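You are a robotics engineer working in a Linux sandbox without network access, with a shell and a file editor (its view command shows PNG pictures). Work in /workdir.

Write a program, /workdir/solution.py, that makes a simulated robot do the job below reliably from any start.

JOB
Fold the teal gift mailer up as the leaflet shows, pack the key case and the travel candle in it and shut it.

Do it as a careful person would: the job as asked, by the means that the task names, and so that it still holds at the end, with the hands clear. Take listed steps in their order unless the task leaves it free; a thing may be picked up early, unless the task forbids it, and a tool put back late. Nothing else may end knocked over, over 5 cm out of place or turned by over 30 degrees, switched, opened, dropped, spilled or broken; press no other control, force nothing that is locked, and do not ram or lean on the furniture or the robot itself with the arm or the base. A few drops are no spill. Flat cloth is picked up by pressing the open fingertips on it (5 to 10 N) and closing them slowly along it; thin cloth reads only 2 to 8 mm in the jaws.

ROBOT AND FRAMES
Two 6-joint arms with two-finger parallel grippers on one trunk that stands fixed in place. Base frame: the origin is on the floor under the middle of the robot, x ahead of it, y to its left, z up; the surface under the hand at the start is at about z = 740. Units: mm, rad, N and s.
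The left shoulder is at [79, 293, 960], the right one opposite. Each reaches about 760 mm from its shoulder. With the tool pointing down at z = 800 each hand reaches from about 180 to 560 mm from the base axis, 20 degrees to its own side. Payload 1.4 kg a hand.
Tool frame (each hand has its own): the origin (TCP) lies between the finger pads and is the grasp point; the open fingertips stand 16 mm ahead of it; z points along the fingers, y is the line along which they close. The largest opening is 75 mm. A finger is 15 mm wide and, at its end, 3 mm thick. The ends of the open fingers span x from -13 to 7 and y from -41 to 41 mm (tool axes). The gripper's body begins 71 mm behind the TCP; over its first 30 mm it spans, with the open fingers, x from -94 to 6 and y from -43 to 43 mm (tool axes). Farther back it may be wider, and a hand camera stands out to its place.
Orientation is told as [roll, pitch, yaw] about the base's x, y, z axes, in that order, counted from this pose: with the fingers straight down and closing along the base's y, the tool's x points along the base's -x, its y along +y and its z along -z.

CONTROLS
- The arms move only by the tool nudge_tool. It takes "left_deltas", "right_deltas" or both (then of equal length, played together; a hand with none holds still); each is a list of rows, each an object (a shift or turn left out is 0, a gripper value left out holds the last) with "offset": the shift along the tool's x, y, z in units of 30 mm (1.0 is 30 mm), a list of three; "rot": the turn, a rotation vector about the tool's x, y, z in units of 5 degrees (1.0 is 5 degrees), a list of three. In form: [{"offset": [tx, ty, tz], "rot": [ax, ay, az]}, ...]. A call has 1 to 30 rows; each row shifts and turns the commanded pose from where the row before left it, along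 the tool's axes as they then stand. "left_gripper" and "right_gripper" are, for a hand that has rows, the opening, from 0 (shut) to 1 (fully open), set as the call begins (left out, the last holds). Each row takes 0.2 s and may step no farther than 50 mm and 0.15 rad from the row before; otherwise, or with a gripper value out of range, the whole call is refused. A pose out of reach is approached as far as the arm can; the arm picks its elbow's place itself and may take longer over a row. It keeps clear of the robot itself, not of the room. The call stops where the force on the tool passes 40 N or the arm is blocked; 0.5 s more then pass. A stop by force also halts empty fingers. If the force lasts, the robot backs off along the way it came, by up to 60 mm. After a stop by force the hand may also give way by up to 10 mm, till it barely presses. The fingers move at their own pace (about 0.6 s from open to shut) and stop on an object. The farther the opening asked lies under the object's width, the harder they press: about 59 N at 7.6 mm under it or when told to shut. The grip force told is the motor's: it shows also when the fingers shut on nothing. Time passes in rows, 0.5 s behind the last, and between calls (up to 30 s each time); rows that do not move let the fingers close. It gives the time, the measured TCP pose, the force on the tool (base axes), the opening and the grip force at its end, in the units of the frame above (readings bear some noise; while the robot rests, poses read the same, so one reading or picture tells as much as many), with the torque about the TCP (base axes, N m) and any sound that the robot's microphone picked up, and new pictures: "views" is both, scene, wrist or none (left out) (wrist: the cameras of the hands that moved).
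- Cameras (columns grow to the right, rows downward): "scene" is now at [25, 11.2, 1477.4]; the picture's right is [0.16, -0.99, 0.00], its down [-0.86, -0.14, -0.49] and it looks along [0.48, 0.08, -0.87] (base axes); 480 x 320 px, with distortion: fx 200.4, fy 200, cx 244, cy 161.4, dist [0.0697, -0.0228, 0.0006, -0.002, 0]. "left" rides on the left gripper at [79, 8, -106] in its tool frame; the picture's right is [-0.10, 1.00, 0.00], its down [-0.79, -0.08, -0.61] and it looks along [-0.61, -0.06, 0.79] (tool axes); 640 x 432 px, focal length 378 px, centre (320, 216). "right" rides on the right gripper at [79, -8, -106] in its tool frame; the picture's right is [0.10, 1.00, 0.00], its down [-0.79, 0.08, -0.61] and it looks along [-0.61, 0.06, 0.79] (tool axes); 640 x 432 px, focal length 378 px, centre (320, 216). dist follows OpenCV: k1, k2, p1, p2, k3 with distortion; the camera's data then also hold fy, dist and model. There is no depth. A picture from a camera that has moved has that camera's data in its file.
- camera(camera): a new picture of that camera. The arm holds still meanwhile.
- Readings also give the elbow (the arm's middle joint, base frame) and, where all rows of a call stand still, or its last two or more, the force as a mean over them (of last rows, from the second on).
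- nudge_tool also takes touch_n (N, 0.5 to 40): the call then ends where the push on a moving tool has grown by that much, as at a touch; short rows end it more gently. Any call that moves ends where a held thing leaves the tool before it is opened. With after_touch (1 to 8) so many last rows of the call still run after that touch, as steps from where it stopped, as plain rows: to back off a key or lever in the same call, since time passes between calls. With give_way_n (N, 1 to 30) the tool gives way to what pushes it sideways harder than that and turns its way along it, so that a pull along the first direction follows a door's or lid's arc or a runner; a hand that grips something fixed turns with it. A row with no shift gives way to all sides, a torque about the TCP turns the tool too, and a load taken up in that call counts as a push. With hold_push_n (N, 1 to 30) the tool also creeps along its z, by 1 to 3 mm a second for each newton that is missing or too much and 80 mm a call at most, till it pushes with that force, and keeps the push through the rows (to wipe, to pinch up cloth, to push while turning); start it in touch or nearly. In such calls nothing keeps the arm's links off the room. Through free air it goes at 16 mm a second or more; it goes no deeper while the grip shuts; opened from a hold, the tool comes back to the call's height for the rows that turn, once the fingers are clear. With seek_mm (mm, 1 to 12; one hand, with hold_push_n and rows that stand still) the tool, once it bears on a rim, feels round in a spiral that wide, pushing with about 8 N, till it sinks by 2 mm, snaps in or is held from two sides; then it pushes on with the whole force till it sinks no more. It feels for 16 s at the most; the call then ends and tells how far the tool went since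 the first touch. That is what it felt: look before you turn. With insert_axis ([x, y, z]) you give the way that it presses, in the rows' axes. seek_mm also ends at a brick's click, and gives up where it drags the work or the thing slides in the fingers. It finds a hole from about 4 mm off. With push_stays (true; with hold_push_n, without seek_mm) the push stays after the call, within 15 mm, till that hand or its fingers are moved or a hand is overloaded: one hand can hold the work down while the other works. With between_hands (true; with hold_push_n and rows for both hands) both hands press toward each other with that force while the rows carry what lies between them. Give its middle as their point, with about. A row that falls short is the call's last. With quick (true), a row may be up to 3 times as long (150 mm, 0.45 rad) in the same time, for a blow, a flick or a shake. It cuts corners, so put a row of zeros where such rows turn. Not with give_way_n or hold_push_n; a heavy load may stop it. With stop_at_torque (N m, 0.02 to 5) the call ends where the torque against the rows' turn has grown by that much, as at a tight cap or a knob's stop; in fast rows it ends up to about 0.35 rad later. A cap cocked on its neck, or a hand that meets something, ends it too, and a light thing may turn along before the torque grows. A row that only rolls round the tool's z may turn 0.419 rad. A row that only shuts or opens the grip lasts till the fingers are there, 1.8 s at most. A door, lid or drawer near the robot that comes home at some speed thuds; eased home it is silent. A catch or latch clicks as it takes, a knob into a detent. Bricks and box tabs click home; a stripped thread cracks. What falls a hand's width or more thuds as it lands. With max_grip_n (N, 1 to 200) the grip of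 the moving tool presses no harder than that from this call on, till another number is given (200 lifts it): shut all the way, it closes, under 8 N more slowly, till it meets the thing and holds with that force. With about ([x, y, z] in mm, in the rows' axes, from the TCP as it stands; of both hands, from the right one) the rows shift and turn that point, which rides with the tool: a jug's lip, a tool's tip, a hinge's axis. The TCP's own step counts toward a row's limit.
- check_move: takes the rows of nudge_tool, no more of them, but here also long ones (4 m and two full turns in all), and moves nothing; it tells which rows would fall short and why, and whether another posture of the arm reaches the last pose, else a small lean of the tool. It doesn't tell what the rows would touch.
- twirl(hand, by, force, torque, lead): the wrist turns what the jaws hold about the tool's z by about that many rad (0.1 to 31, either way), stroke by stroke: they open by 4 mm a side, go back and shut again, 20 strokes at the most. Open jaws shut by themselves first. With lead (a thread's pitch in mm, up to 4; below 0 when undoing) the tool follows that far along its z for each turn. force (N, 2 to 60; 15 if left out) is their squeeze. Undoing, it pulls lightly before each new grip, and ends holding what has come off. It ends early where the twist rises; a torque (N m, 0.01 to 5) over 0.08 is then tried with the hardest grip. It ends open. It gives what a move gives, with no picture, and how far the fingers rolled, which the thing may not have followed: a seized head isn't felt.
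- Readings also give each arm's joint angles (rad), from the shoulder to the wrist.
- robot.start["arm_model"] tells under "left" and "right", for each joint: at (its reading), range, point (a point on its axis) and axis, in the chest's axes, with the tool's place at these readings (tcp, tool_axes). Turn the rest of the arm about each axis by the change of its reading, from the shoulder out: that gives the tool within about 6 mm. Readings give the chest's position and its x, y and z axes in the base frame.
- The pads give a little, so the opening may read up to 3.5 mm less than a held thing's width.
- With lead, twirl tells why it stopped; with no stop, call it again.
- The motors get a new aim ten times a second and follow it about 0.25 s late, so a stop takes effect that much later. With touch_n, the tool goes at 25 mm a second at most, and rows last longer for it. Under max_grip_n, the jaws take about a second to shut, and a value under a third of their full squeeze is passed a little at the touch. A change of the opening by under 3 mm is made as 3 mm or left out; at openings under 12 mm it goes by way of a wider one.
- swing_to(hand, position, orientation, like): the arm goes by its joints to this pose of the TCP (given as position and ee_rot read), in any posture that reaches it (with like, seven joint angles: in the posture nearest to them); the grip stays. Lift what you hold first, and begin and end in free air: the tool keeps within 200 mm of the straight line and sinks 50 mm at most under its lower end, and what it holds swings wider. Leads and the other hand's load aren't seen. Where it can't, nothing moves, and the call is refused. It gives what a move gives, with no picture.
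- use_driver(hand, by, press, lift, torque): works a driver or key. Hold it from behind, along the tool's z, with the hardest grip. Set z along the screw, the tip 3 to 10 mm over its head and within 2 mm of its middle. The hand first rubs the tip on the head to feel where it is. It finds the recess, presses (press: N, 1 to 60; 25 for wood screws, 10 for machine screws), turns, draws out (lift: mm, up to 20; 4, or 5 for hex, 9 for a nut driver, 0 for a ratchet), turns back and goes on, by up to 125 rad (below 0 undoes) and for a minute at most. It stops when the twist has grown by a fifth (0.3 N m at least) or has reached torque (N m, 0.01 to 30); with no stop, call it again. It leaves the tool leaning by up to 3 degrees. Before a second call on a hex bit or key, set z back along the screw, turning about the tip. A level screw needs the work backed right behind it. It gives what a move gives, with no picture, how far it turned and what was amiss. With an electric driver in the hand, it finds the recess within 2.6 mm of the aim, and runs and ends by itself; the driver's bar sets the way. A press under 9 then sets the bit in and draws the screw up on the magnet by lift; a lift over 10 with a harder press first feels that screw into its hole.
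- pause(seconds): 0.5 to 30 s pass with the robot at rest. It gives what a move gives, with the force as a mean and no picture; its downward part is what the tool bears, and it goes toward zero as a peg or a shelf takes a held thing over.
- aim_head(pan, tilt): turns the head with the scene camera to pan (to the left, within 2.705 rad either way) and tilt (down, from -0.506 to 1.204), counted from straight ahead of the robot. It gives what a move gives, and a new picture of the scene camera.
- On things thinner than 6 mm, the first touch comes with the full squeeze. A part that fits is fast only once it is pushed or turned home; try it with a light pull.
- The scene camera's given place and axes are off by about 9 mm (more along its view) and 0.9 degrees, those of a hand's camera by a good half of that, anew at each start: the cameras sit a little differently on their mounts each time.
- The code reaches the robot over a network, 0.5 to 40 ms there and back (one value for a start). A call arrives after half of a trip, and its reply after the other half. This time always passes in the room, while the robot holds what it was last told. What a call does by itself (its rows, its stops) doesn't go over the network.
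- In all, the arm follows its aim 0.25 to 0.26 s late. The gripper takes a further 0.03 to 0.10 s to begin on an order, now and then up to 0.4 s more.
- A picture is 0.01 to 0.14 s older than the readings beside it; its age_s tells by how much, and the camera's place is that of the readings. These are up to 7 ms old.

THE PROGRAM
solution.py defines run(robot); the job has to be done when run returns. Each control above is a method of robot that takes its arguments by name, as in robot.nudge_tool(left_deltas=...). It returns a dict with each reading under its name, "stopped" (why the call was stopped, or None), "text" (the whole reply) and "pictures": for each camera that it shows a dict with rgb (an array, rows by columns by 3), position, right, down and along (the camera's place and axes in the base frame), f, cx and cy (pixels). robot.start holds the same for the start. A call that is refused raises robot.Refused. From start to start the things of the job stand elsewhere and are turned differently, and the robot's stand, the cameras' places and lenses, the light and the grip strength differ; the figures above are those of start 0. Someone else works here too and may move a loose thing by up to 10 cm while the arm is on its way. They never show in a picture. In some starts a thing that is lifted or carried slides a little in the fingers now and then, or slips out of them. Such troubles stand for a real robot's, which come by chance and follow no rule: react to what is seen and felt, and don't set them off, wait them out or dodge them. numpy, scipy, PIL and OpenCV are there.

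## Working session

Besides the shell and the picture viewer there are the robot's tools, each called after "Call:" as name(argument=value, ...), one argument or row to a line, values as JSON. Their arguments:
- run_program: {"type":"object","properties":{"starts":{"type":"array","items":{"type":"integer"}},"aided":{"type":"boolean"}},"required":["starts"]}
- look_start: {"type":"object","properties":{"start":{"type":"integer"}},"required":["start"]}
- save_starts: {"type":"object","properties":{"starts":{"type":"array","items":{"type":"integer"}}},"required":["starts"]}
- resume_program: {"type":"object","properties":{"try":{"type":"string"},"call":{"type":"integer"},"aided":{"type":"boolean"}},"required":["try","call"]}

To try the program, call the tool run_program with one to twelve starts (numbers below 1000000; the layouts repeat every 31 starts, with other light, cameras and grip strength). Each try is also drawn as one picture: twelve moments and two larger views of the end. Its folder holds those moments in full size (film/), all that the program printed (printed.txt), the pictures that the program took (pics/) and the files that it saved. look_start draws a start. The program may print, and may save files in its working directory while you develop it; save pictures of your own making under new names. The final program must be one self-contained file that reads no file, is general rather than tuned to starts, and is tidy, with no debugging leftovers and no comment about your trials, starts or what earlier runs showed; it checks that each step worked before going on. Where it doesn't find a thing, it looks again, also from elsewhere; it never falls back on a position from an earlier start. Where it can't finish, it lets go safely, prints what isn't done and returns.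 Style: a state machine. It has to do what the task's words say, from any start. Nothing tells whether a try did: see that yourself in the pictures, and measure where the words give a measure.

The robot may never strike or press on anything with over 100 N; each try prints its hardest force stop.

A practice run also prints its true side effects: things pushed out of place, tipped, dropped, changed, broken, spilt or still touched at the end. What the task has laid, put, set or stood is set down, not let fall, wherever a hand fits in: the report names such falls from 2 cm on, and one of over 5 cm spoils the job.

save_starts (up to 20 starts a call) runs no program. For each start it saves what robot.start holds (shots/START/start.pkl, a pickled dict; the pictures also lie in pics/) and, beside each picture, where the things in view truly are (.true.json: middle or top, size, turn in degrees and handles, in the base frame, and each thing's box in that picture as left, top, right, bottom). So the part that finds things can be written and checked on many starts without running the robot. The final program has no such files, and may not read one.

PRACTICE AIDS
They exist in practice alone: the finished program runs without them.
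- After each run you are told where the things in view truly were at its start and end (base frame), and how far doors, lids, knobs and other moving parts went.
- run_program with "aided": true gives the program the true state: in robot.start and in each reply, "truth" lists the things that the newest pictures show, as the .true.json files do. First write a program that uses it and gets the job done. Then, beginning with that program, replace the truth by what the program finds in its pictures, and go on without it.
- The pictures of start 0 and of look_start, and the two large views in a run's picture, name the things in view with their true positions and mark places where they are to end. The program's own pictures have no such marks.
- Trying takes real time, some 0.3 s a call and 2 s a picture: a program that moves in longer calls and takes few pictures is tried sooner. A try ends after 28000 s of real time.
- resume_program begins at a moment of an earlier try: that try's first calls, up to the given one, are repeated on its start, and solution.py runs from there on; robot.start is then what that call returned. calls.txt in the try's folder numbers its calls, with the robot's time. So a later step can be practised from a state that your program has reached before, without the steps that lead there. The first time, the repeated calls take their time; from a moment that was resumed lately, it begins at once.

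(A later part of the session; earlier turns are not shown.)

```bash
cd /workdir; cat dev/lib_geom.py dev/lib_arm.py
```

```text
import re
from collections import Counter, namedtuple

import numpy as np
import cv2
from scipy.ndimage import map_coordinates
from scipy.optimize import least_squares
from scipy.spatial.transform import Rotation

# ---------------------------------------------------------------- geometry
# Lengths are in mm and angles in degrees, joint angles of the arms in rad.

TABLE = 740.0
SIDE = {'left': 1, 'right': -1}
DOWN = np.diag([-1.0, 1.0, -1.0])


def vec(*a):
    return np.array(a, float)


def unit(v):
    return v / (np.linalg.norm(v, axis=-1, keepdims=True) + 1e-12)


def turn(v):
    """Rotation matrix of a rotation vector in degrees."""
    return cv2.Rodrigues(np.radians(np.asarray(v, float)))[0]


def turn_of(R):
    return np.degrees(Rotation.from_matrix(R).as_rotvec())


def rot_x(a):
    return turn((a, 0, 0))


def rot_y(a):
    return turn((0, a, 0))


def rot_z(a):
    return turn((0, 0, a))


def wrap(a, period=360.0):
    return (a + period / 2) % period - period / 2


def blend(a, b, t):
    """The pose (and push, if any) that lies the share t of the way from a to b."""
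    return (a[0] + (b[0] - a[0]) * t, a[1] @ turn(turn_of(a[1].T @ b[1]) * t),
            *(x + (y - x) * t for x, y in zip(a[2:], b[2:])))


def polar(r, a):
    return vec(r * np.cos(np.radians(a)), r * np.sin(np.radians(a)))


# ---------------------------------------------------------------- arm kinematics

JOINT_LOW = vec(-2.583, -1.535, 0.45, -1.535, 0.035, -2.059)
JOINT_HIGH = vec(3.019, 2.059, 3.054, 1.535, 3.106, 2.059)


def arm_ik(hand, p, R):
    s = SIDE[hand]
    wrist = p - 44 * R[:, 0] - 166.3 * R[:, 2] - vec(60, 300 * s, 960)
    swing = np.arctan2(wrist[1], wrist[0])
    out = vec(np.cos(swing), np.sin(swing), 0)
    z = R[:, 2]
    lean = np.arcsin(np.clip(z[1] * out[0] - z[0] * out[1], -1, 1))
    pitch = np.arctan2(-z[2], z @ out)
    r, e = wrist @ out - 20 - 74 * np.cos(pitch), wrist[2] + 74 * np.sin(pitch)
    upper, fore, d = 264.0, np.hypot(245, 60), np.hypot(r, e)
    d = min(d, upper + fore - 0.01)
    q2 = np.pi / 2 - np.arctan2(e, r) - np.arccos((upper ** 2 + d ** 2 - fore ** 2) / (2 * upper * d))
    q3 = np.pi - np.arccos((upper ** 2 + fore ** 2 - d ** 2) / (2 * upper * fore)) + np.arctan2(60, 245)
    x0 = -np.sin(pitch) * out - vec(0, 0, np.cos(pitch))
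    roll = np.arctan2(np.cross(x0, R[:, 0]) @ z, x0 @ R[:, 0])
    return vec(-s * swing, q2, q3, pitch - q2 - q3 + np.pi / 2, np.pi / 2 + s * lean, -s * roll)


def arm_chain(hand, q, longer=(0, 0, 0)):
    """Shoulder, elbow, wrist, wrist centre and the tool pose at these joint angles."""
    s, a = SIDE[hand], np.degrees(q)
    R = rot_z(-s * a[0])
    shoulder = vec(60, 300 * s, 960) + 20 * R[:, 0]
    R = R @ rot_y(a[1])
    elbow = shoulder + (264 + longer[0]) * R[:, 2]
    R = R @ rot_y(a[2] - 90)
    wrist = elbow + R @ vec(245 + longer[1], 0, 60)
    R = R @ rot_y(a[3] - 90)
    centre = wrist - (74 + longer[2]) * R[:, 2]
    R = R @ rot_x(s * (a[4] - 90)) @ rot_z(s * a[5]) @ DOWN
    return shoulder, elbow, wrist, centre, (centre + R @ vec(44, 0, 166.3), R)


def reach_margin(hand, p, R):
    q = arm_ik(hand, p, R)
    return float(np.minimum(q - JOINT_LOW, JOINT_HIGH - q).min())


# What separates the read pose from the true one: joint offsets, flex under gravity, link lengths,
# shift and tilt of the arm's foot, shift and turn of the hand. Usual values and their spread:
ERROR_MEAN = np.r_[np.zeros(6), 0.4, -0.5, 1.1, np.zeros(14)]
ERROR_SPREAD = np.r_[0.7, 0.8, 1.0, 2.0, 1.5, 4.0, 0.4, 0.8, 0.4, 1, 1, 0.5, 5, 4, 3, 0.4, 0.4, 0.8, 0.8, 1.2, 0.5, 0.5, 0.3]
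BACKLASH = np.radians([0.13, 0.04, 0.03, 0.07, 0.08, 0.05])


def true_pose(hand, q, way, err):
    """The tool's true pose at the read joint angles q, which were reached going this way."""
    q = q + np.radians(err[:6]) - BACKLASH * way
    fore = q[1] + q[2] - np.pi / 2
    load = np.cumsum([0.25 * np.cos(fore + q[3]), 0.6 * np.cos(fore), 0.9 * np.sin(q[1])])
    q[1:4] += np.radians(err[6:9] * vec(load[2], load[1], 4 * load[0]))
    p, R = arm_chain(hand, q, err[9:12])[-1]
    foot, tilt = vec(60, 300 * SIDE[hand], 960), turn((err[15], err[16], 0))
    return foot + tilt @ (p + R @ err[17:20] - foot) + err[12:15], tilt @ R @ turn(err[20:23])


# ---------------------------------------------------------------- the hand

TIP = 14.6
FINGER_EDGE = np.array([(8.7, 20.2, -48.8), (8.6, 19.1, -46), (8.7, 6.1, -14.9), (6.5, 2.5, TIP),
                        (6.5, 0, TIP), (-6.7, 0, TIP), (-34, 0, -25)])
MOUNT_AXES = {'left': np.array([[-0.0973, -0.7871, -0.6091], [0.9953, -0.0769, -0.0597], [0, -0.612, 0.7909]]),
              'right': np.array([[0.0973, -0.7871, -0.6091], [0.9953, 0.0769, 0.0597], [0, -0.612, 0.7909]])}


def hand_hulls(width):
    """Convex parts of the hand in its tool frame: two pieces a finger, body, wrist and camera."""
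    def layer(x0, x1, thick, z):
        return [(x, y, z) for x in (x0, x1) for y in (0, thick)]

    tip, knee, root = layer(-6.7, 6.5, 2.5, TIP), layer(-30, 8.7, 6.1, -15), layer(-80, 9, 21, -49)
    parts = [(np.array(piece) + (0, width / 2, 0)) * (1, s, 1) for s in (1, -1) for piece in (tip + knee, knee + root)]
    half = max(43.0, width / 2 + 22)
    for xs, ys, zs in (((-94, 9), (-half, half), (-49, -62)), ((-94, 6), (-43, 43), (-62, -101)),
                       ((-76, -12), (-32, 32), (-101, -200)), ((62, 100), (-24, 24), (-98, -135))):
        parts.append(np.array([(x, y, z) for x in xs for y in ys for z in zs], float))
    return parts


# ---------------------------------------------------------------- the mailer
# Its frame: origin on the table under the middle of the floor, x to its right wall, y to its lid.

CARD = 2.6


def mirrored(half):
    return half + [(-x, y) for x, y in half[::-1] if x]


def make_panels():
    """name: (parent, a point of the crease, its axis, outline). The outlines lie in the flat blank."""
    notch = [(10.5 * np.sin(a), -110 + 10.5 * np.cos(a)) for a in np.radians([0, 30, 60, 90])]
    corner = [(49.9 + 22 * np.cos(a), 240.4 + 22 * np.sin(a)) for a in np.radians([0, 22, 45, 68, 90])]
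    panels = {
        'floor': (None, (0, 0), (1, 0), mirrored([(88.2, -51.5), (88.2, 51.5)])),
        'front': ('floor', (0, -51.5), (-1, 0), mirrored(notch + [(85, -110), (85, -51.5)])),
        'back': ('floor', (0, 51.5), (1, 0), mirrored([(85, 51.5), (85, 110.4)])),
        'lid': ('back', (0, 110.4), (1, 0), mirrored([(76.9, 110.4), (76.9, 210.3)])),
        'tuck': ('lid', (0, 210.3), (1, 0), mirrored([(71.9, 210.3)] + corner))}
    ear = [(85, 54.8), (128.5, 54.8), (131.8, 58), (131.8, 92.3), (107, 106.6), (85, 108.1)]
    wing = [(76.9, 113), (84, 113.8), (92, 117.2), (104, 126), (114, 137), (126.3, 155), (126.3, 185.7), (76.9, 203.3)]
    for s in (1, -1):
        for name, parent, x, outline in (
                ('outer', 'floor', 88.2, [(88.2, -52.6), (147.4, -52.6), (147.4, 52.6), (88.2, 52.6)]),
                ('top', ('outer', s), 147.4, [(147.4, -48.6), (154.1, -48.3), (154.1, 48.3), (147.4, 48.6)]),
                ('inner', ('top', s), 154.1, [(154.1, -48.3), (210.4, -45.5), (210.4, 45.5), (154.1, 48.3)]),
                ('front ear', 'front', 85, [(x, -y) for x, y in ear[::-1]]),
                ('back ear', 'back', 85, ear),
                ('wing', 'lid', 76.9, wing)):
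            panels[name, s] = (parent, (s * x, 0), (0, -s), [(s * a, b) for a, b in outline[::s]])
    return {n: (parent, vec(*at, CARD / 2), vec(*axis, 0), np.array(outline, float))
            for n, (parent, at, axis, outline) in panels.items()}


PANELS = make_panels()
CREASES = list(PANELS)[1:]


def panel_frames(angles):
    """For each panel the turn and shift that take it from the flat blank to its folded place."""
    frames = {'floor': (np.eye(3), np.zeros(3))}
    for name in CREASES:
        parent, at, axis, _ = PANELS[name]
        (R, t), fold = frames[parent], turn(axis * angles[name])
        frames[name] = R @ fold, t + R @ (at - fold @ at)
    return frames


def box_frame(place):
    return vec(place[0], place[1], TABLE), rot_z(place[2])


# ---------------------------------------------------------------- moving

class Failure(Exception):
    """A step did not work out."""


def expect(condition, trouble):
    if not condition:
        raise Failure(trouble)


JOINT_LAG = np.radians([0.25, 0.7, 0.55, 0.35, 0.3, 0.35])    # how far friction keeps a joint behind its aim
JOINT_STIFFNESS = vec(80, 80, 80, 10, 10, 10) * 1000            # N mm a rad
NO_PUSH = np.zeros(3)


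class Arm:
    """One arm: its readings, its calibration and the aim that it was last given."""

    def __init__(self, name, reply):
        self.name, self.side = name, SIDE[name]
        self.err = ERROR_MEAN.copy()
        self.mount = vec(79.47, 7.72 * self.side, -105.76), MOUNT_AXES[name]
        self.mount_fitted, self.load = False, None
        self.way = np.zeros(6)
        self.lead = np.array([-JOINT_LAG, JOINT_LAG])
        self.update(reply)
        self.restart(True)

    def restart(self, aim_is_known):
        """Takes the pose in which the arm stands for its aim and its goal."""
        self.sent, self.q_goal, self.goal = self.read, self.q, (*self.pose(), NO_PUSH)
        self.aim_is_known = aim_is_known

    def update(self, reply):
        n = self.name
        self.read = vec(*reply[n + '_position']), Rotation.from_euler('xyz', reply[n + '_ee_rot']).as_matrix() @ DOWN
        self.q = arm_ik(n, *self.read)
        self.width, self.force = reply[n + '_width'], vec(*reply[n + '_contact_force'])

    def pose(self):
        return true_pose(self.name, self.q, self.way, self.err)

    def tip(self):
        p, R = self.pose()
        return p + TIP * R[:, 2]

    def path(self, grip=None):
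        return Path(self, grip)

    def camera_pose(self, q, way, err=None):
        p, R = true_pose(self.name, q, way, self.err if err is None else err)
        return p + R @ self.mount[0], R @ self.mount[1]

    def joints_for(self, pose):
        """The joint readings at which the tool truly has this pose."""
        p, R = pose[:2]
        for _ in range(3):
            at = true_pose(self.name, arm_ik(self.name, p, R), 0.0, self.err)
            p, R = p + pose[0] - at[0], pose[1] @ at[1].T @ R
        return arm_ik(self.name, p, R)

    def reaches(self, poses, margin=0.05):
        joints = np.array([self.joints_for(pose) for pose in poses])
        return bool((joints > JOINT_LOW + margin).all() and (joints < JOINT_HIGH - margin).all())

    def within_reach(self, goal):
        """The goal, drawn toward an easy pose as far as it takes to reach it."""
        easy = Site(self).goal(330, 300, 190, 0, 15)
        return next((near for near in (blend(goal, easy, t) for t in np.linspace(0, 1, 34)) if self.reaches([near])), easy)

    def can(self, goals, slack=0.0):
        """Whether the arm reaches these goals with ease and keeps its hand, wrist and camera off the trunk."""
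        for p, R, _ in goals:
            for part, least_x, free_z in (((-44, 0, -166.3), 215, 985), (self.mount[0], 212, 910),
                                          ((-94, 45, -55), 175, 985), ((-94, -45, -55), 175, 985)):
                x, _, z = p + R @ part
                if x < least_x - slack and z < free_z:
                    return False
        return self.reaches(goals, 0.12)

    def jacobian(self, q):
        """How the fingertips move with each joint."""
        tips = [p + TIP * R[:, 2] for p, R in (arm_chain(self.name, q + 1e-4 * e)[-1] for e in np.eye(7, 6))]
        return (np.array(tips[:6]) - tips[6]) / 1e-4

    def lead_now(self):
        return (self.lead[0] * (1 - self.way) + self.lead[1] * (1 + self.way)) / 2 + BACKLASH * self.way

    def felt(self):
        """The force with which the fingertips push, from how far the joints lie behind their aims."""
        torque = (arm_ik(self.name, *self.sent) - self.q - self.lead.mean(0)) * JOINT_STIFFNESS
        doubt = JOINT_LAG * JOINT_STIFFNESS
        return np.linalg.lstsq(self.jacobian(self.q) / doubt[:, None], torque / doubt, rcond=None)[0]

    def aim(self, goal):
        """The pose to command next, so that the tool truly has the goal's pose and push."""
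        q, push = self.joints_for(goal), goal[2]
        self.way = np.clip(self.way + (q - self.q_goal) / 0.004, -1, 1)
        self.goal, self.q_goal = goal, q
        strain = self.jacobian(q) @ push / JOINT_STIFFNESS if push.any() else 0.0
        return arm_chain(self.name, q + self.lead_now() + strain)[-1]

    def row(self, aim):
        last, self.sent = self.sent, aim
        return row_between(last, aim)

    def learn_lag(self):
        """Corrects the lead of each joint that has come to rest off its goal in free air."""
        miss = self.q_goal + BACKLASH * self.way - self.q
        for j in np.flatnonzero(np.abs(miss) > 0.0006):
            if abs(self.way[j]) > 0.5:
                k = int(self.way[j] > 0)
                self.lead[k, j] = np.clip(self.lead[k, j] + miss[j], *np.sort((2 * k - 1) * vec(-1, 3.5) * JOINT_LAG[j]))
            self.way[j] = np.sign(miss[j])


def row_between(a, b):
    return {'offset': (a[1].T @ (b[0] - a[0]) / 30).tolist(), 'rot': (turn_of(a[1].T @ b[1]) / 5).tolist()}


def rows_between(a, b, step, turn_step):
    n = max(np.linalg.norm(b[0] - a[0]) / step, np.linalg.norm(turn_of(a[1].T @ b[1])) / turn_step)
    return max(1, int(np.ceil(n - 1e-6)))


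class Path:
    """The goals (position, axes, push) of one arm, one a row, and the opening for its gripper."""

    def __init__(self, arm, grip):
        self.arm, self.grip, self.goals, self.end = arm, grip, [], arm.goal

    def to(self, *goals, step=36.0, turn_step=6.5):
        for goal in goals:
            n = max(rows_between(self.end, goal, step, turn_step), int(np.ceil(np.linalg.norm(goal[2] - self.end[2]) / 5)))
            n *= not all(np.allclose(a, b) for a, b in zip(self.end, goal))
            self.goals += [blend(self.end, goal, (k + 1) / n) for k in range(n)]
            self.end = goal
        return self

    def shift(self, by, step=36.0):
        """Goes on by this much in the base frame, without pushing."""
        return self.to((self.end[0] + by, self.end[1], NO_PUSH), step=step)

    def over(self, goal, height):
        """Goes to the goal with the fingertips at least this high over the table on the way."""
        def raised(pose):
            return pose[0] + (0, 0, max(0.0, TABLE + height - (pose[0] + TIP * pose[1][:, 2])[2])), pose[1], NO_PUSH

        first = len(self.goals)
        self.to(raised(self.end), raised(goal), goal, step=44, turn_step=7.5)
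        self.goals[first:-1] = [self.arm.within_reach(way) for way in self.goals[first:-1]]
        return self

    def push(self, force):
        return self.to((*self.end[:2], vec(*force)))

    def wait(self, rows):
        self.goals += [self.end] * rows
        return self


class Site:
    """A frame on the table for one arm: u runs ahead, w out to the arm's own side and z up."""

    def __init__(self, arm, origin=(0, 0), heading=0.0):
        self.arm, self.heading = arm, heading
        self.origin, self.axes = vec(*origin[:2], TABLE), rot_z(heading) * (1, arm.side, 1)

    def goal(self, u, w, z, yaw=0.0, lean=0.0, roll=0.0, at=(0, 0), push=(0, 0, 0)):
        """The goal that has the fingertips' point at (toward the camera, outward) at this place.
        With yaw the hand's back turns outward, with roll the fingers point inward, with lean to its back."""
        s = self.arm.side
        R = rot_z(self.heading + s * yaw) @ rot_x(-s * roll) @ rot_y(-lean) @ DOWN
        return self.origin + self.axes @ vec(u, w, z) - R @ vec(at[0], s * at[1], TIP), R, self.axes @ vec(*push)

    def of(self, point):
        return (point - self.origin) @ self.axes

    def tip(self, at=(0, 0)):
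        p, R = self.arm.pose()
        return self.of(p + R @ vec(at[0], self.arm.side * at[1], TIP))


class Body:
    """Both arms and the cameras."""

    def __init__(self, robot):
        self.robot = robot
        self.left, self.right = Arm('left', robot.start), Arm('right', robot.start)
        self.arms = (self.left, self.right)
        self.reply, self.clicks, self.moved_last = robot.start, 0, ()
        self.head_fix = np.zeros(3), np.eye(3)

    def listen(self, reply):
        self.clicks += 'click' in str(reply.get('heard', ''))
        return reply

    def note(self, reply):
        self.reply = self.listen(reply)
        for arm in self.arms:
            arm.update(reply)
        return reply

    def play(self, *paths, **options):
        """Moves the arms along their paths together."""
        for path in paths:
            path.wait(max(1, *(len(p.goals) for p in paths)) - len(path.goals))
            if not path.arm.reaches(path.goals, 0.0):
                raise Failure('the %s hand does not reach %s' % (path.arm.name, np.round(path.end[0])))
        arms = self.moved_last = [path.arm for path in paths]
        aims = [[arm.aim(goal) for arm, goal in zip(arms, goals)] for goals in zip(*(path.goals for path in paths))]
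        grips = {path.arm.name + '_gripper': float(np.clip(path.grip / 75.0, 0, 1)) for path in paths if path.grip is not None}
        for _ in range(20):
            played = []
            while aims and len(played) < 30:
                last = played[-1] if played else [arm.sent for arm in arms]
                n = max(rows_between(a, b, 48, 8.3) for a, b in zip(last, aims[0]))
                played.append([blend(a, b, 1 / n) for a, b in zip(last, aims[0])] if n > 1 else aims.pop(0))
            rows = {arm.name + '_deltas': [arm.row(aim) for aim in own] for arm, own in zip(arms, zip(*played))}
            reply = self.note(self.robot.nudge_tool(**rows, **grips, **options))
            why = reply['stopped'] or ''
            if 'left the tool' in why and not any(arm.load for arm in self.arms):
                idle = [arm for arm in self.arms if arm not in arms]
                aims = [row + [arm.sent for arm in idle] for row in played[int(re.search(r'row (\d+)', why)[1]) - 1:] + aims]
                arms = arms + idle
                for arm in arms:
                    arm.sent = arm.read
            elif why or 'out of reach' in reply['text']:
                for arm in self.arms:
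                    arm.restart('now the measured' in why)
                raise Failure(why or re.search(r'.*out of reach.*', reply['text'])[0])
            if not aims:
                return
        raise Failure('the move is stopped again and again')

    def renew_aim(self, arm):
        """In free air: gives the arm its aim outright, where a move that fell short has left it in doubt."""
        if not arm.aim_is_known:
            orientation = Rotation.from_matrix(arm.sent[1] @ DOWN).as_euler('xyz')
            self.note(self.robot.swing_to(hand=arm.name, position=arm.sent[0].tolist(), orientation=orientation.tolist(),
                                          like=self.reply[arm.name + '_joint angles']))
            arm.aim_is_known = True

    def allows(self, arm, goals, margin=6):
        """Whether the robot lets the arm go to these goals, even a little nearer to its trunk."""
        aims = [arm.sent] + [arm_chain(arm.name, arm.joints_for((p - (margin, 0, 0), R)))[-1] for p, R, _ in goals]
        rows = [row_between(a, b) for a, b in zip(aims, aims[1:])]
        return 'fall short' not in self.robot.check_move(**{arm.name + '_deltas': rows})['text']

    def settle(self, *arms, within=0.7, tries=3):
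        """Corrects the aims till the tools, free of contact, rest at their goals."""
        for _ in range(tries):
            arms = [arm for arm in arms if np.linalg.norm(arm.tip() - arm.goal[0] - TIP * arm.goal[1][:, 2]) > within]
            if not arms:
                break
            for arm in arms:
                arm.learn_lag()
            self.play(*(arm.path() for arm in arms))

    def pause(self, seconds):
        self.note(self.robot.pause(seconds=seconds))

    def aim_head(self, pan, tilt):
        self.note(self.robot.aim_head(pan=pan, tilt=tilt))

    def look(self, arm=None):
        camera = arm.name if arm else 'scene'
        view = View(self.listen(self.robot.camera(camera=camera))['pictures'][camera], arm)
        if not arm:
            view.pos, view.axes = view.pos + view.axes @ self.head_fix[0], view.axes @ self.head_fix[1]
        return view

    def correct_head(self, view, pos, axes):
        """Learns how the scene camera sits on the head from its true pose in this view."""
        given = view.axes @ self.head_fix[1].T
        self.head_fix = self.head_fix[0] + given.T @ (pos - view.pos), given.T @ axes


# ---------------------------------------------------------------- calibration

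def calibrate(arms, series):
    """Fits the arms' errors to the camera poses seen over the flat blank. Each series of such sightings
    has the blank in one place, roughly known; the fitted places are returned."""
    n, floor = len(ERROR_MEAN), np.diag(vec(0.4, 0.4, 0.4, 0.12, 0.12, 0.12) ** 2)
    seen = [(k, view, pos, R, np.linalg.cholesky(np.linalg.inv(2 * np.linalg.inv(info + 1e-3 * np.eye(6)) + floor)).T)
            for k, (_, sightings) in enumerate(series) for view, (pos, R, info) in sightings]
    rough = np.array([place for place, _ in series])

    def residual(x):
        errs, places = dict(zip(arms, x[:2 * n].reshape(2, n))), x[2 * n:].reshape(-1, 3)
        r = [((places - rough) / (7, 7, 0.6)).ravel()] + [(e - ERROR_MEAN) / ERROR_SPREAD for e in errs.values()]
        for k, view, pos, R, weight in seen:
            (origin, axes), (p, A) = box_frame(places[k]), view.arm.camera_pose(view.q, view.way, errs[view.arm])
            r.append(weight @ np.r_[axes.T @ (p - origin) - pos, turn_of(axes.T @ A @ R.T)])
        return np.concatenate(r)

    fit = least_squares(residual, np.r_[arms[0].err, arms[1].err, rough.ravel()], method='lm', max_nfev=300)
    fit = least_squares(residual, fit.x, x_scale='jac', loss='soft_l1', f_scale=3, max_nfev=6)
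    for arm, err in zip(arms, fit.x[:2 * n].reshape(2, n)):
        arm.err = err
        arm.goal = (*true_pose(arm.name, arm.q_goal, 0.0, err), arm.goal[2])
    return fit.x[2 * n:].reshape(-1, 3), np.sqrt(np.mean(fit.fun[rough.size + 2 * n:] ** 2))
```

```bash
cd /workdir; cat dev/lib_run.py dev/dbg.py
```

```text
# ---------------------------------------------------------------- the state machine

State = namedtuple('State', 'work visits loose')
STATES = {      # what a state does, how often it may be entered, and which creases may have moved when it has failed
    'survey': State('finding the blank', 4, None),
    'clear_table': State('moving the items out of the way', 9, None),
    'line_up': State('laying the blank straight', 18, None),
    'calibrate': State('measuring the blank', 4, None),
    'front_wall': State('raising the front wall', 4, ['front']),
    'back_wall': State('raising the back wall', 4, ['back']),
    'turn_round': State('turning the mailer', 3, ['back']),
    'left_ears': State('folding in the left ears', 3, ['back', ('back ear', -1), ('front ear', -1)]),
    'right_ears': State('folding in the right ears', 3, ['back', ('back ear', 1), ('front ear', 1)]),
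    'right_wall': State('rolling in the right wall', 4, ['back', ('outer', 1), ('inner', 1)]),
    'left_wall': State('rolling in the left wall', 4, ['back', ('outer', -1), ('inner', -1)]),
    'pack': State('packing the candle and the key case', 12, []),
    'left_wing': State("folding the lid's left wing", 3, [('wing', -1)]),
    'right_wing': State("folding the lid's right wing", 3, [('wing', 1)]),
    'tuck_flap': State('folding the tuck flap', 3, ['lid', 'tuck']),
    'shut': State('shutting the lid', 4, ['lid', 'tuck'])}


class Machine(Job):
    """Each state does its part, checks it and names the state that follows."""

    def __init__(self, robot):
        super().__init__(robot)
        self.mishaps = (Failure, robot.Refused)
        self.clicks_before, self.packed, self.filled = 0, 0, 0.0

    def run(self, state='survey'):
        visits, failed = Counter(), False
        while state != 'done':
            visits[state] += 1
            if visits[state] > STATES[state].visits:
                print('Not done:', '; '.join(STATES[name].work for name in list(STATES)[list(STATES).index(state):]))
                return
            try:
                self.trace('==', state)
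                if failed and STATES[state].loose is not None:
                    self.look_over(*STATES[state].loose)
                state, failed = getattr(self, state)(), False
            except self.mishaps as trouble:
                print('%s: %s' % (STATES[state].work, trouble))
                self.trace('FAIL', trouble)
                failed = True
                self.let_all_go()
        print('The mailer is folded, packed and shut.')

    def attempt(self, action, *args):
        """Whether the action goes through."""
        try:
            action(*args)
        except self.mishaps as trouble:
            self.trace('attempt', trouble)
            return False
        return True

    def let_all_go(self):
        """After a mishap: sets down what is carried and takes the hands away, the one that holds the mailer last."""
        for arm in sorted(self.arms, key=lambda arm: arm not in self.body.moved_last):
            if arm.load:
                self.attempt(self.put_back, arm)
            if arm.tip()[2] < TABLE + 225:
                self.attempt(self.let_go, arm, arm.width + 16 * (arm.width > 1))
                back = vec(0, 0, 15) - 60 * arm.goal[1][:, 2]
                any(self.attempt(self.play, arm.path().shift(by, step=12)) for by in (back, (0, 0, 60)))
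        for arm in self.arms:
            any(self.attempt(self.play, self.aside(arm, *at)) and self.attempt(self.body.renew_aim, arm) for at in ((280, 490), (360, 420)))

    def survey(self):
        self.play(*(self.aside(arm) for arm in self.arms))
        self.body.aim_head(*HEAD)
        self.fit_mounts()
        self.play(*(self.aside(arm) for arm in self.arms))
        self.work_place = vec(max(478, near_edge(self.find_blank()) + 168), -30, 180)
        self.calibrate_on_blank(LOOKS[:3])
        return 'clear_table'

    def clear_table(self):
        views = [self.find(item) for item in self.items]
        for item, view in zip(self.items, views):
            if self.in_the_way(item, view):
                self.set_aside(item, view)
                return 'clear_table'
        return 'line_up'

    def line_up(self):
        self.find_blank()
        if apart(self.place, self.work_place) < 20:
            return 'calibrate'
        self.slide_blank()
        return 'line_up'

    def calibrate(self):
        self.calibrate_on_blank(LOOKS)
        return 'front_wall'

    def front_wall(self):
        self.raise_front()
        self.hands_off()
        self.look_over('front')
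        expect(self.angles['front'] > 76, 'the front wall does not stand')
        return 'back_wall'

    def back_wall(self):
        self.raise_back()
        self.hands_off()
        self.look_over('back')
        expect(self.angles['back'] > 72, 'the back wall does not stand')
        return 'turn_round'

    def turn_round(self):
        self.face_front()
        self.hands_off()
        self.look_over('back')
        expect(apart(self.place, vec(*FRONT_ON, -90)) < 35, 'the mailer does not face the robot')
        return 'left_ears'

    def ears(self, arm):
        names = [(wall + ' ear', -arm.side) for wall in ('back', 'front')]
        self.hold_floor(self.other(arm))
        for wall, name in zip(('back', 'front'), names):
            if self.angles[name] < 55:
                self.fold_ear(arm, wall)
        self.hands_off()
        self.look_over('back', *names)
        expect(all(self.angles[name] > 55 for name in names), 'an ear is not folded in')
        self.angles.update(dict.fromkeys(names, 86.0))

    def left_ears(self):
        self.ears(self.left)
        return 'right_ears'

    def right_ears(self):
        self.ears(self.right)
        return 'right_wall'

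    def side_wall(self, arm):
        holder, outer = self.other(arm), ('outer', -arm.side)
        if self.angles[outer] < 20:
            self.hold_floor(holder)
            self.raise_side(arm)
            self.hands_off()
            self.look_over('back', outer)
            expect(self.angles[outer] > 20, 'the side wall has not come up')
        if self.angles[outer] < 80:
            self.clicks_before = self.body.clicks
            self.hold_lid(holder)
            if arm is self.right:
                self.nudge_front(arm)
            (self.roll_side_again if self.angles['top', -arm.side] > 25 else self.roll_side)(arm)
            self.seat_tab(arm)
            self.release_lid(holder)
            self.hands_off()
            self.look_over('back', outer)
        if self.angles[outer] > 80 and self.body.clicks == self.clicks_before:
            self.press_side(arm)
            self.hands_off()
            self.look_over('back', outer)
        expect(self.angles[outer] > 80 and self.body.clicks > self.clicks_before, 'the side wall is not locked')
        self.angles.update({outer: 90, ('top', -arm.side): 80, ('inner', -arm.side): 99, 'front': 89, 'back': 89})

    def right_wall(self):
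        self.side_wall(self.right)
        return 'left_wall'

    def left_wall(self):
        self.side_wall(self.left)
        return 'pack'

    def pack(self):
        area = self.filled_area()
        self.trace('filled', area)
        if area > self.filled + 700:
            self.filled, self.packed = area, self.packed + 1
        if self.packed == len(self.items):
            return 'left_wing'
        item = self.items[self.packed]
        view = self.find(item)
        grasp = self.grasp_for(item, True)
        if grasp:
            self.pick(item, grasp)
            self.put_in(grasp.arm, item, (-1, 1)[self.packed])
        else:
            self.set_aside(item, view)
        self.play(*(self.aside(arm) for arm in self.arms))
        self.look_over()
        return 'pack'

    def wing(self, arm):
        holder, name = self.other(arm), ('wing', -arm.side)
        self.hold_wall(holder)
        if apart(self.place, vec(*FRONT_ON, -90)) > 45:
            self.slide_box(holder, FRONT_ON, 15)
        self.confirm(30)
        self.fold_wing(arm)
        self.release_wall(holder)
        self.hands_off()
        self.look_over(name)
        expect(self.angles[name] > 72, 'a wing of the lid is not folded')

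    def left_wing(self):
        self.wing(self.left)
        return 'right_wing'

    def right_wing(self):
        self.wing(self.right)
        return 'tuck_flap'

    def tuck_flap(self):
        self.hold_wall(self.left)
        self.slide_box(self.left, (475, 90), 15)
        self.confirm(30)
        self.fold_tuck(self.right)
        self.play(self.stand_by(self.right))
        self.slide_box(self.left, (402, -20))
        self.release_wall(self.left)
        self.hands_off()
        self.look_over('lid', 'tuck')
        expect(self.angles['lid'] + self.angles['tuck'] > 13, 'the tuck flap is not folded')
        self.angles.update(lid=0.0, tuck=56.0)      # from above, only its first degrees can be told
        return 'shut'

    def shut(self):
        self.shut_lid(self.right)
        self.play(self.lift_off(self.right, 30))
        self.play(*(self.aside(arm) for arm in self.arms))
        self.look_over('lid')
        expect(self.angles['lid'] > 50 and self.lid_gap(self.right) < 4, 'the lid is not shut')
        self.play(self.aside(self.right))
        return 'done'


# ---------------------------------------------------------------- development only
import pickle, os, copy
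np.set_printoptions(precision=1, suppress=True, linewidth=170)
LOG = []; PICS = []; TRUTH = {}
NAMES = {'front wall': 'front', 'back wall': 'back', 'lid': 'lid', 'tuck flap': 'tuck'}
for _w, _s in (('left', -1), ('right', 1)):
    NAMES.update({f'{_w} {a}': (b, _s) for a, b in (('outer wall', 'outer'), ('wall top', 'top'), ('inner wall', 'inner'), ('front ear', 'front ear'), ('back ear', 'back ear'), ('lid wing', 'wing'))})
def short(c): return c[:2] if isinstance(c, str) else ''.join(w[0] for w in c[0].split()) + 'LR'[c[1] > 0]
DUMMY = {h + k: v for h in SIDE for k, v in (('_position', (330, 300 * SIDE[h], 900)), ('_ee_rot', (0, 0, 0)), ('_width', 0), ('_contact_force', (0, 0, 0)))}
class Spy:
    def __init__(s, robot):
        s.r = robot; s.start = dict(DUMMY, **robot.start); s.Refused = robot.Refused; s.n = 0; s.body = s.job = None; s.time = 0; s.eat(robot.start)
    def eat(s, r):
        s.time = r.get('time', s.time)
        for t in r.get('truth') or []: TRUTH[t['name'].replace('teal gift mailer', '').strip()] = dict(t, n=s.n)
        for l in r.get('text', '').split('\n'):
            if s.n and ('sound' in l or 'heard' in l or 'click' in l or 'thud' in l): note('   SOUND', s.n + OFFSET[0], l[:150])
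    def __getattr__(s, name):
        def call(**kw):
            r = getattr(s.r, name)(**kw); s.n += 1; s.eat(r)
            e = dict(n=s.n + OFFSET[0], name=name, reply={k: v for k, v in r.items() if k != 'pictures'})
            if s.body: e['arms'] = {a.name: dict(sent=a.sent, goal=a.goal, way=a.way.copy(), lead=a.lead.copy(), err=a.err.copy(), mount=a.mount, q=a.q, width=a.width) for a in s.body.arms}
            if s.job:
                e['job'] = copy.deepcopy({k: v for k, v in s.job.__dict__.items() if k not in ('body', 'left', 'right', 'arms', 'play', 'spy', 'series', 'items', 'only', 'mishaps') and not callable(v)})
                e['items'] = [dict(i.__dict__) for i in s.job.items]; e['body'] = dict(head_fix=s.body.head_fix, clicks=s.body.clicks)
            e['kw'] = kw; LOG.append(e)
            for c, p in (r.get('pictures') or {}).items(): PICS.append(dict(p, cam=c, log=len(LOG) - 1, n=s.n + OFFSET[0]))
            return r
        return call
def true_angles(since=-1): return {c: TRUTH[n]['now'] for n, c in NAMES.items() if n in TRUTH and TRUTH[n]['n'] > since}
def true_place(n):
    t = TRUTH['']; P = [(0, 0)]; Q = [t['centre'][:2]]
    for name, c in NAMES.items():
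        if name in TRUTH and TRUTH[name]['n'] == t['n'] and PANELS[c][0] == 'floor': P.append(PANELS[c][1][:2]); Q.append(TRUTH[name]['pivot'][:2])
    P, Q = np.array(P, float), np.array(Q, float)
    return least_squares(lambda x: np.r_[(P @ rot_z(x[2])[:2, :2].T + x[:2] - Q).ravel(), x[2] - t['yaw']], vec(*t['centre'][:2], t['yaw'])).x
def dump(): pickle.dump((LOG, PICS), open('log.pkl', 'wb'))
OFFSET = [0]
import builtins
FILE = []
def note(*a):
    FILE.append(' '.join(f'{x:.2f}' if isinstance(x, float) else str(x) for x in a)); open('trace.txt', 'w').write('\n'.join(FILE) + '\n')
class Dev(Machine):
    quiet = False; only = ()
    def __init__(s, robot):
        s.spy = Spy(robot); Machine.__init__(s, s.spy); s.spy.body = s.body; s.spy.job = s; s.bias = np.zeros(3)
    def trace(s, label, *more):
        if s.quiet: return
        a = true_angles(s.spy.n - 1); t = TRUTH.get('', {})
        if label in ('==', 'FAIL', 'attempt'): return note(label, s.spy.n + OFFSET[0], *more)
        note(f'{s.spy.n + OFFSET[0]} {s.spy.time:.0f}s', label, *more, ' '.join(f'{short(c)}={v:.0f}' for c, v in a.items() if abs(v) > 1.6 and (not s.only or short(c) in s.only)), '|', *((true_place(0), t['tilt'] or '') if t.get('n') == s.spy.n else ()),
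              *(vec(*TRUTH[i.name]['centre'], TRUTH[i.name]['yaw']) for i in s.items if any(m is i.name for m in more) and i.name in TRUTH))
    def checkpoint(s, name): print('CHECKPOINT', name, 'call', s.spy.n + OFFSET[0])
    def restore(s, run, call):
        log = pickle.load(open(f'/workdir/runs/{run}/log.pkl', 'rb'))[0]; e = [e for e in log if e['n'] == call][0]; OFFSET[0] = call
        s.__dict__.update(e.get('job', {})); s.body.__dict__.update(e.get('body', {}))
        for i, d in zip(s.items, e.get('items', ())): i.__dict__.update(d)
        for a in s.arms:
            a.__dict__.update(e['arms'][a.name]); a.q_goal = a.joints_for(a.goal)
            if 'now the measured' in str([x for x in log if x['n'] == call][0]['reply'].get('stopped')): print('RESTORED AT A STOP')
            a.update([x for x in log if x['n'] <= call and 'left_position' in x['reply']][-1]['reply'])
def run(robot):
    job = Dev(robot)
    try: experiment(job)
    except Failure as e: print('FAIL', e)
    finally: dump()
```

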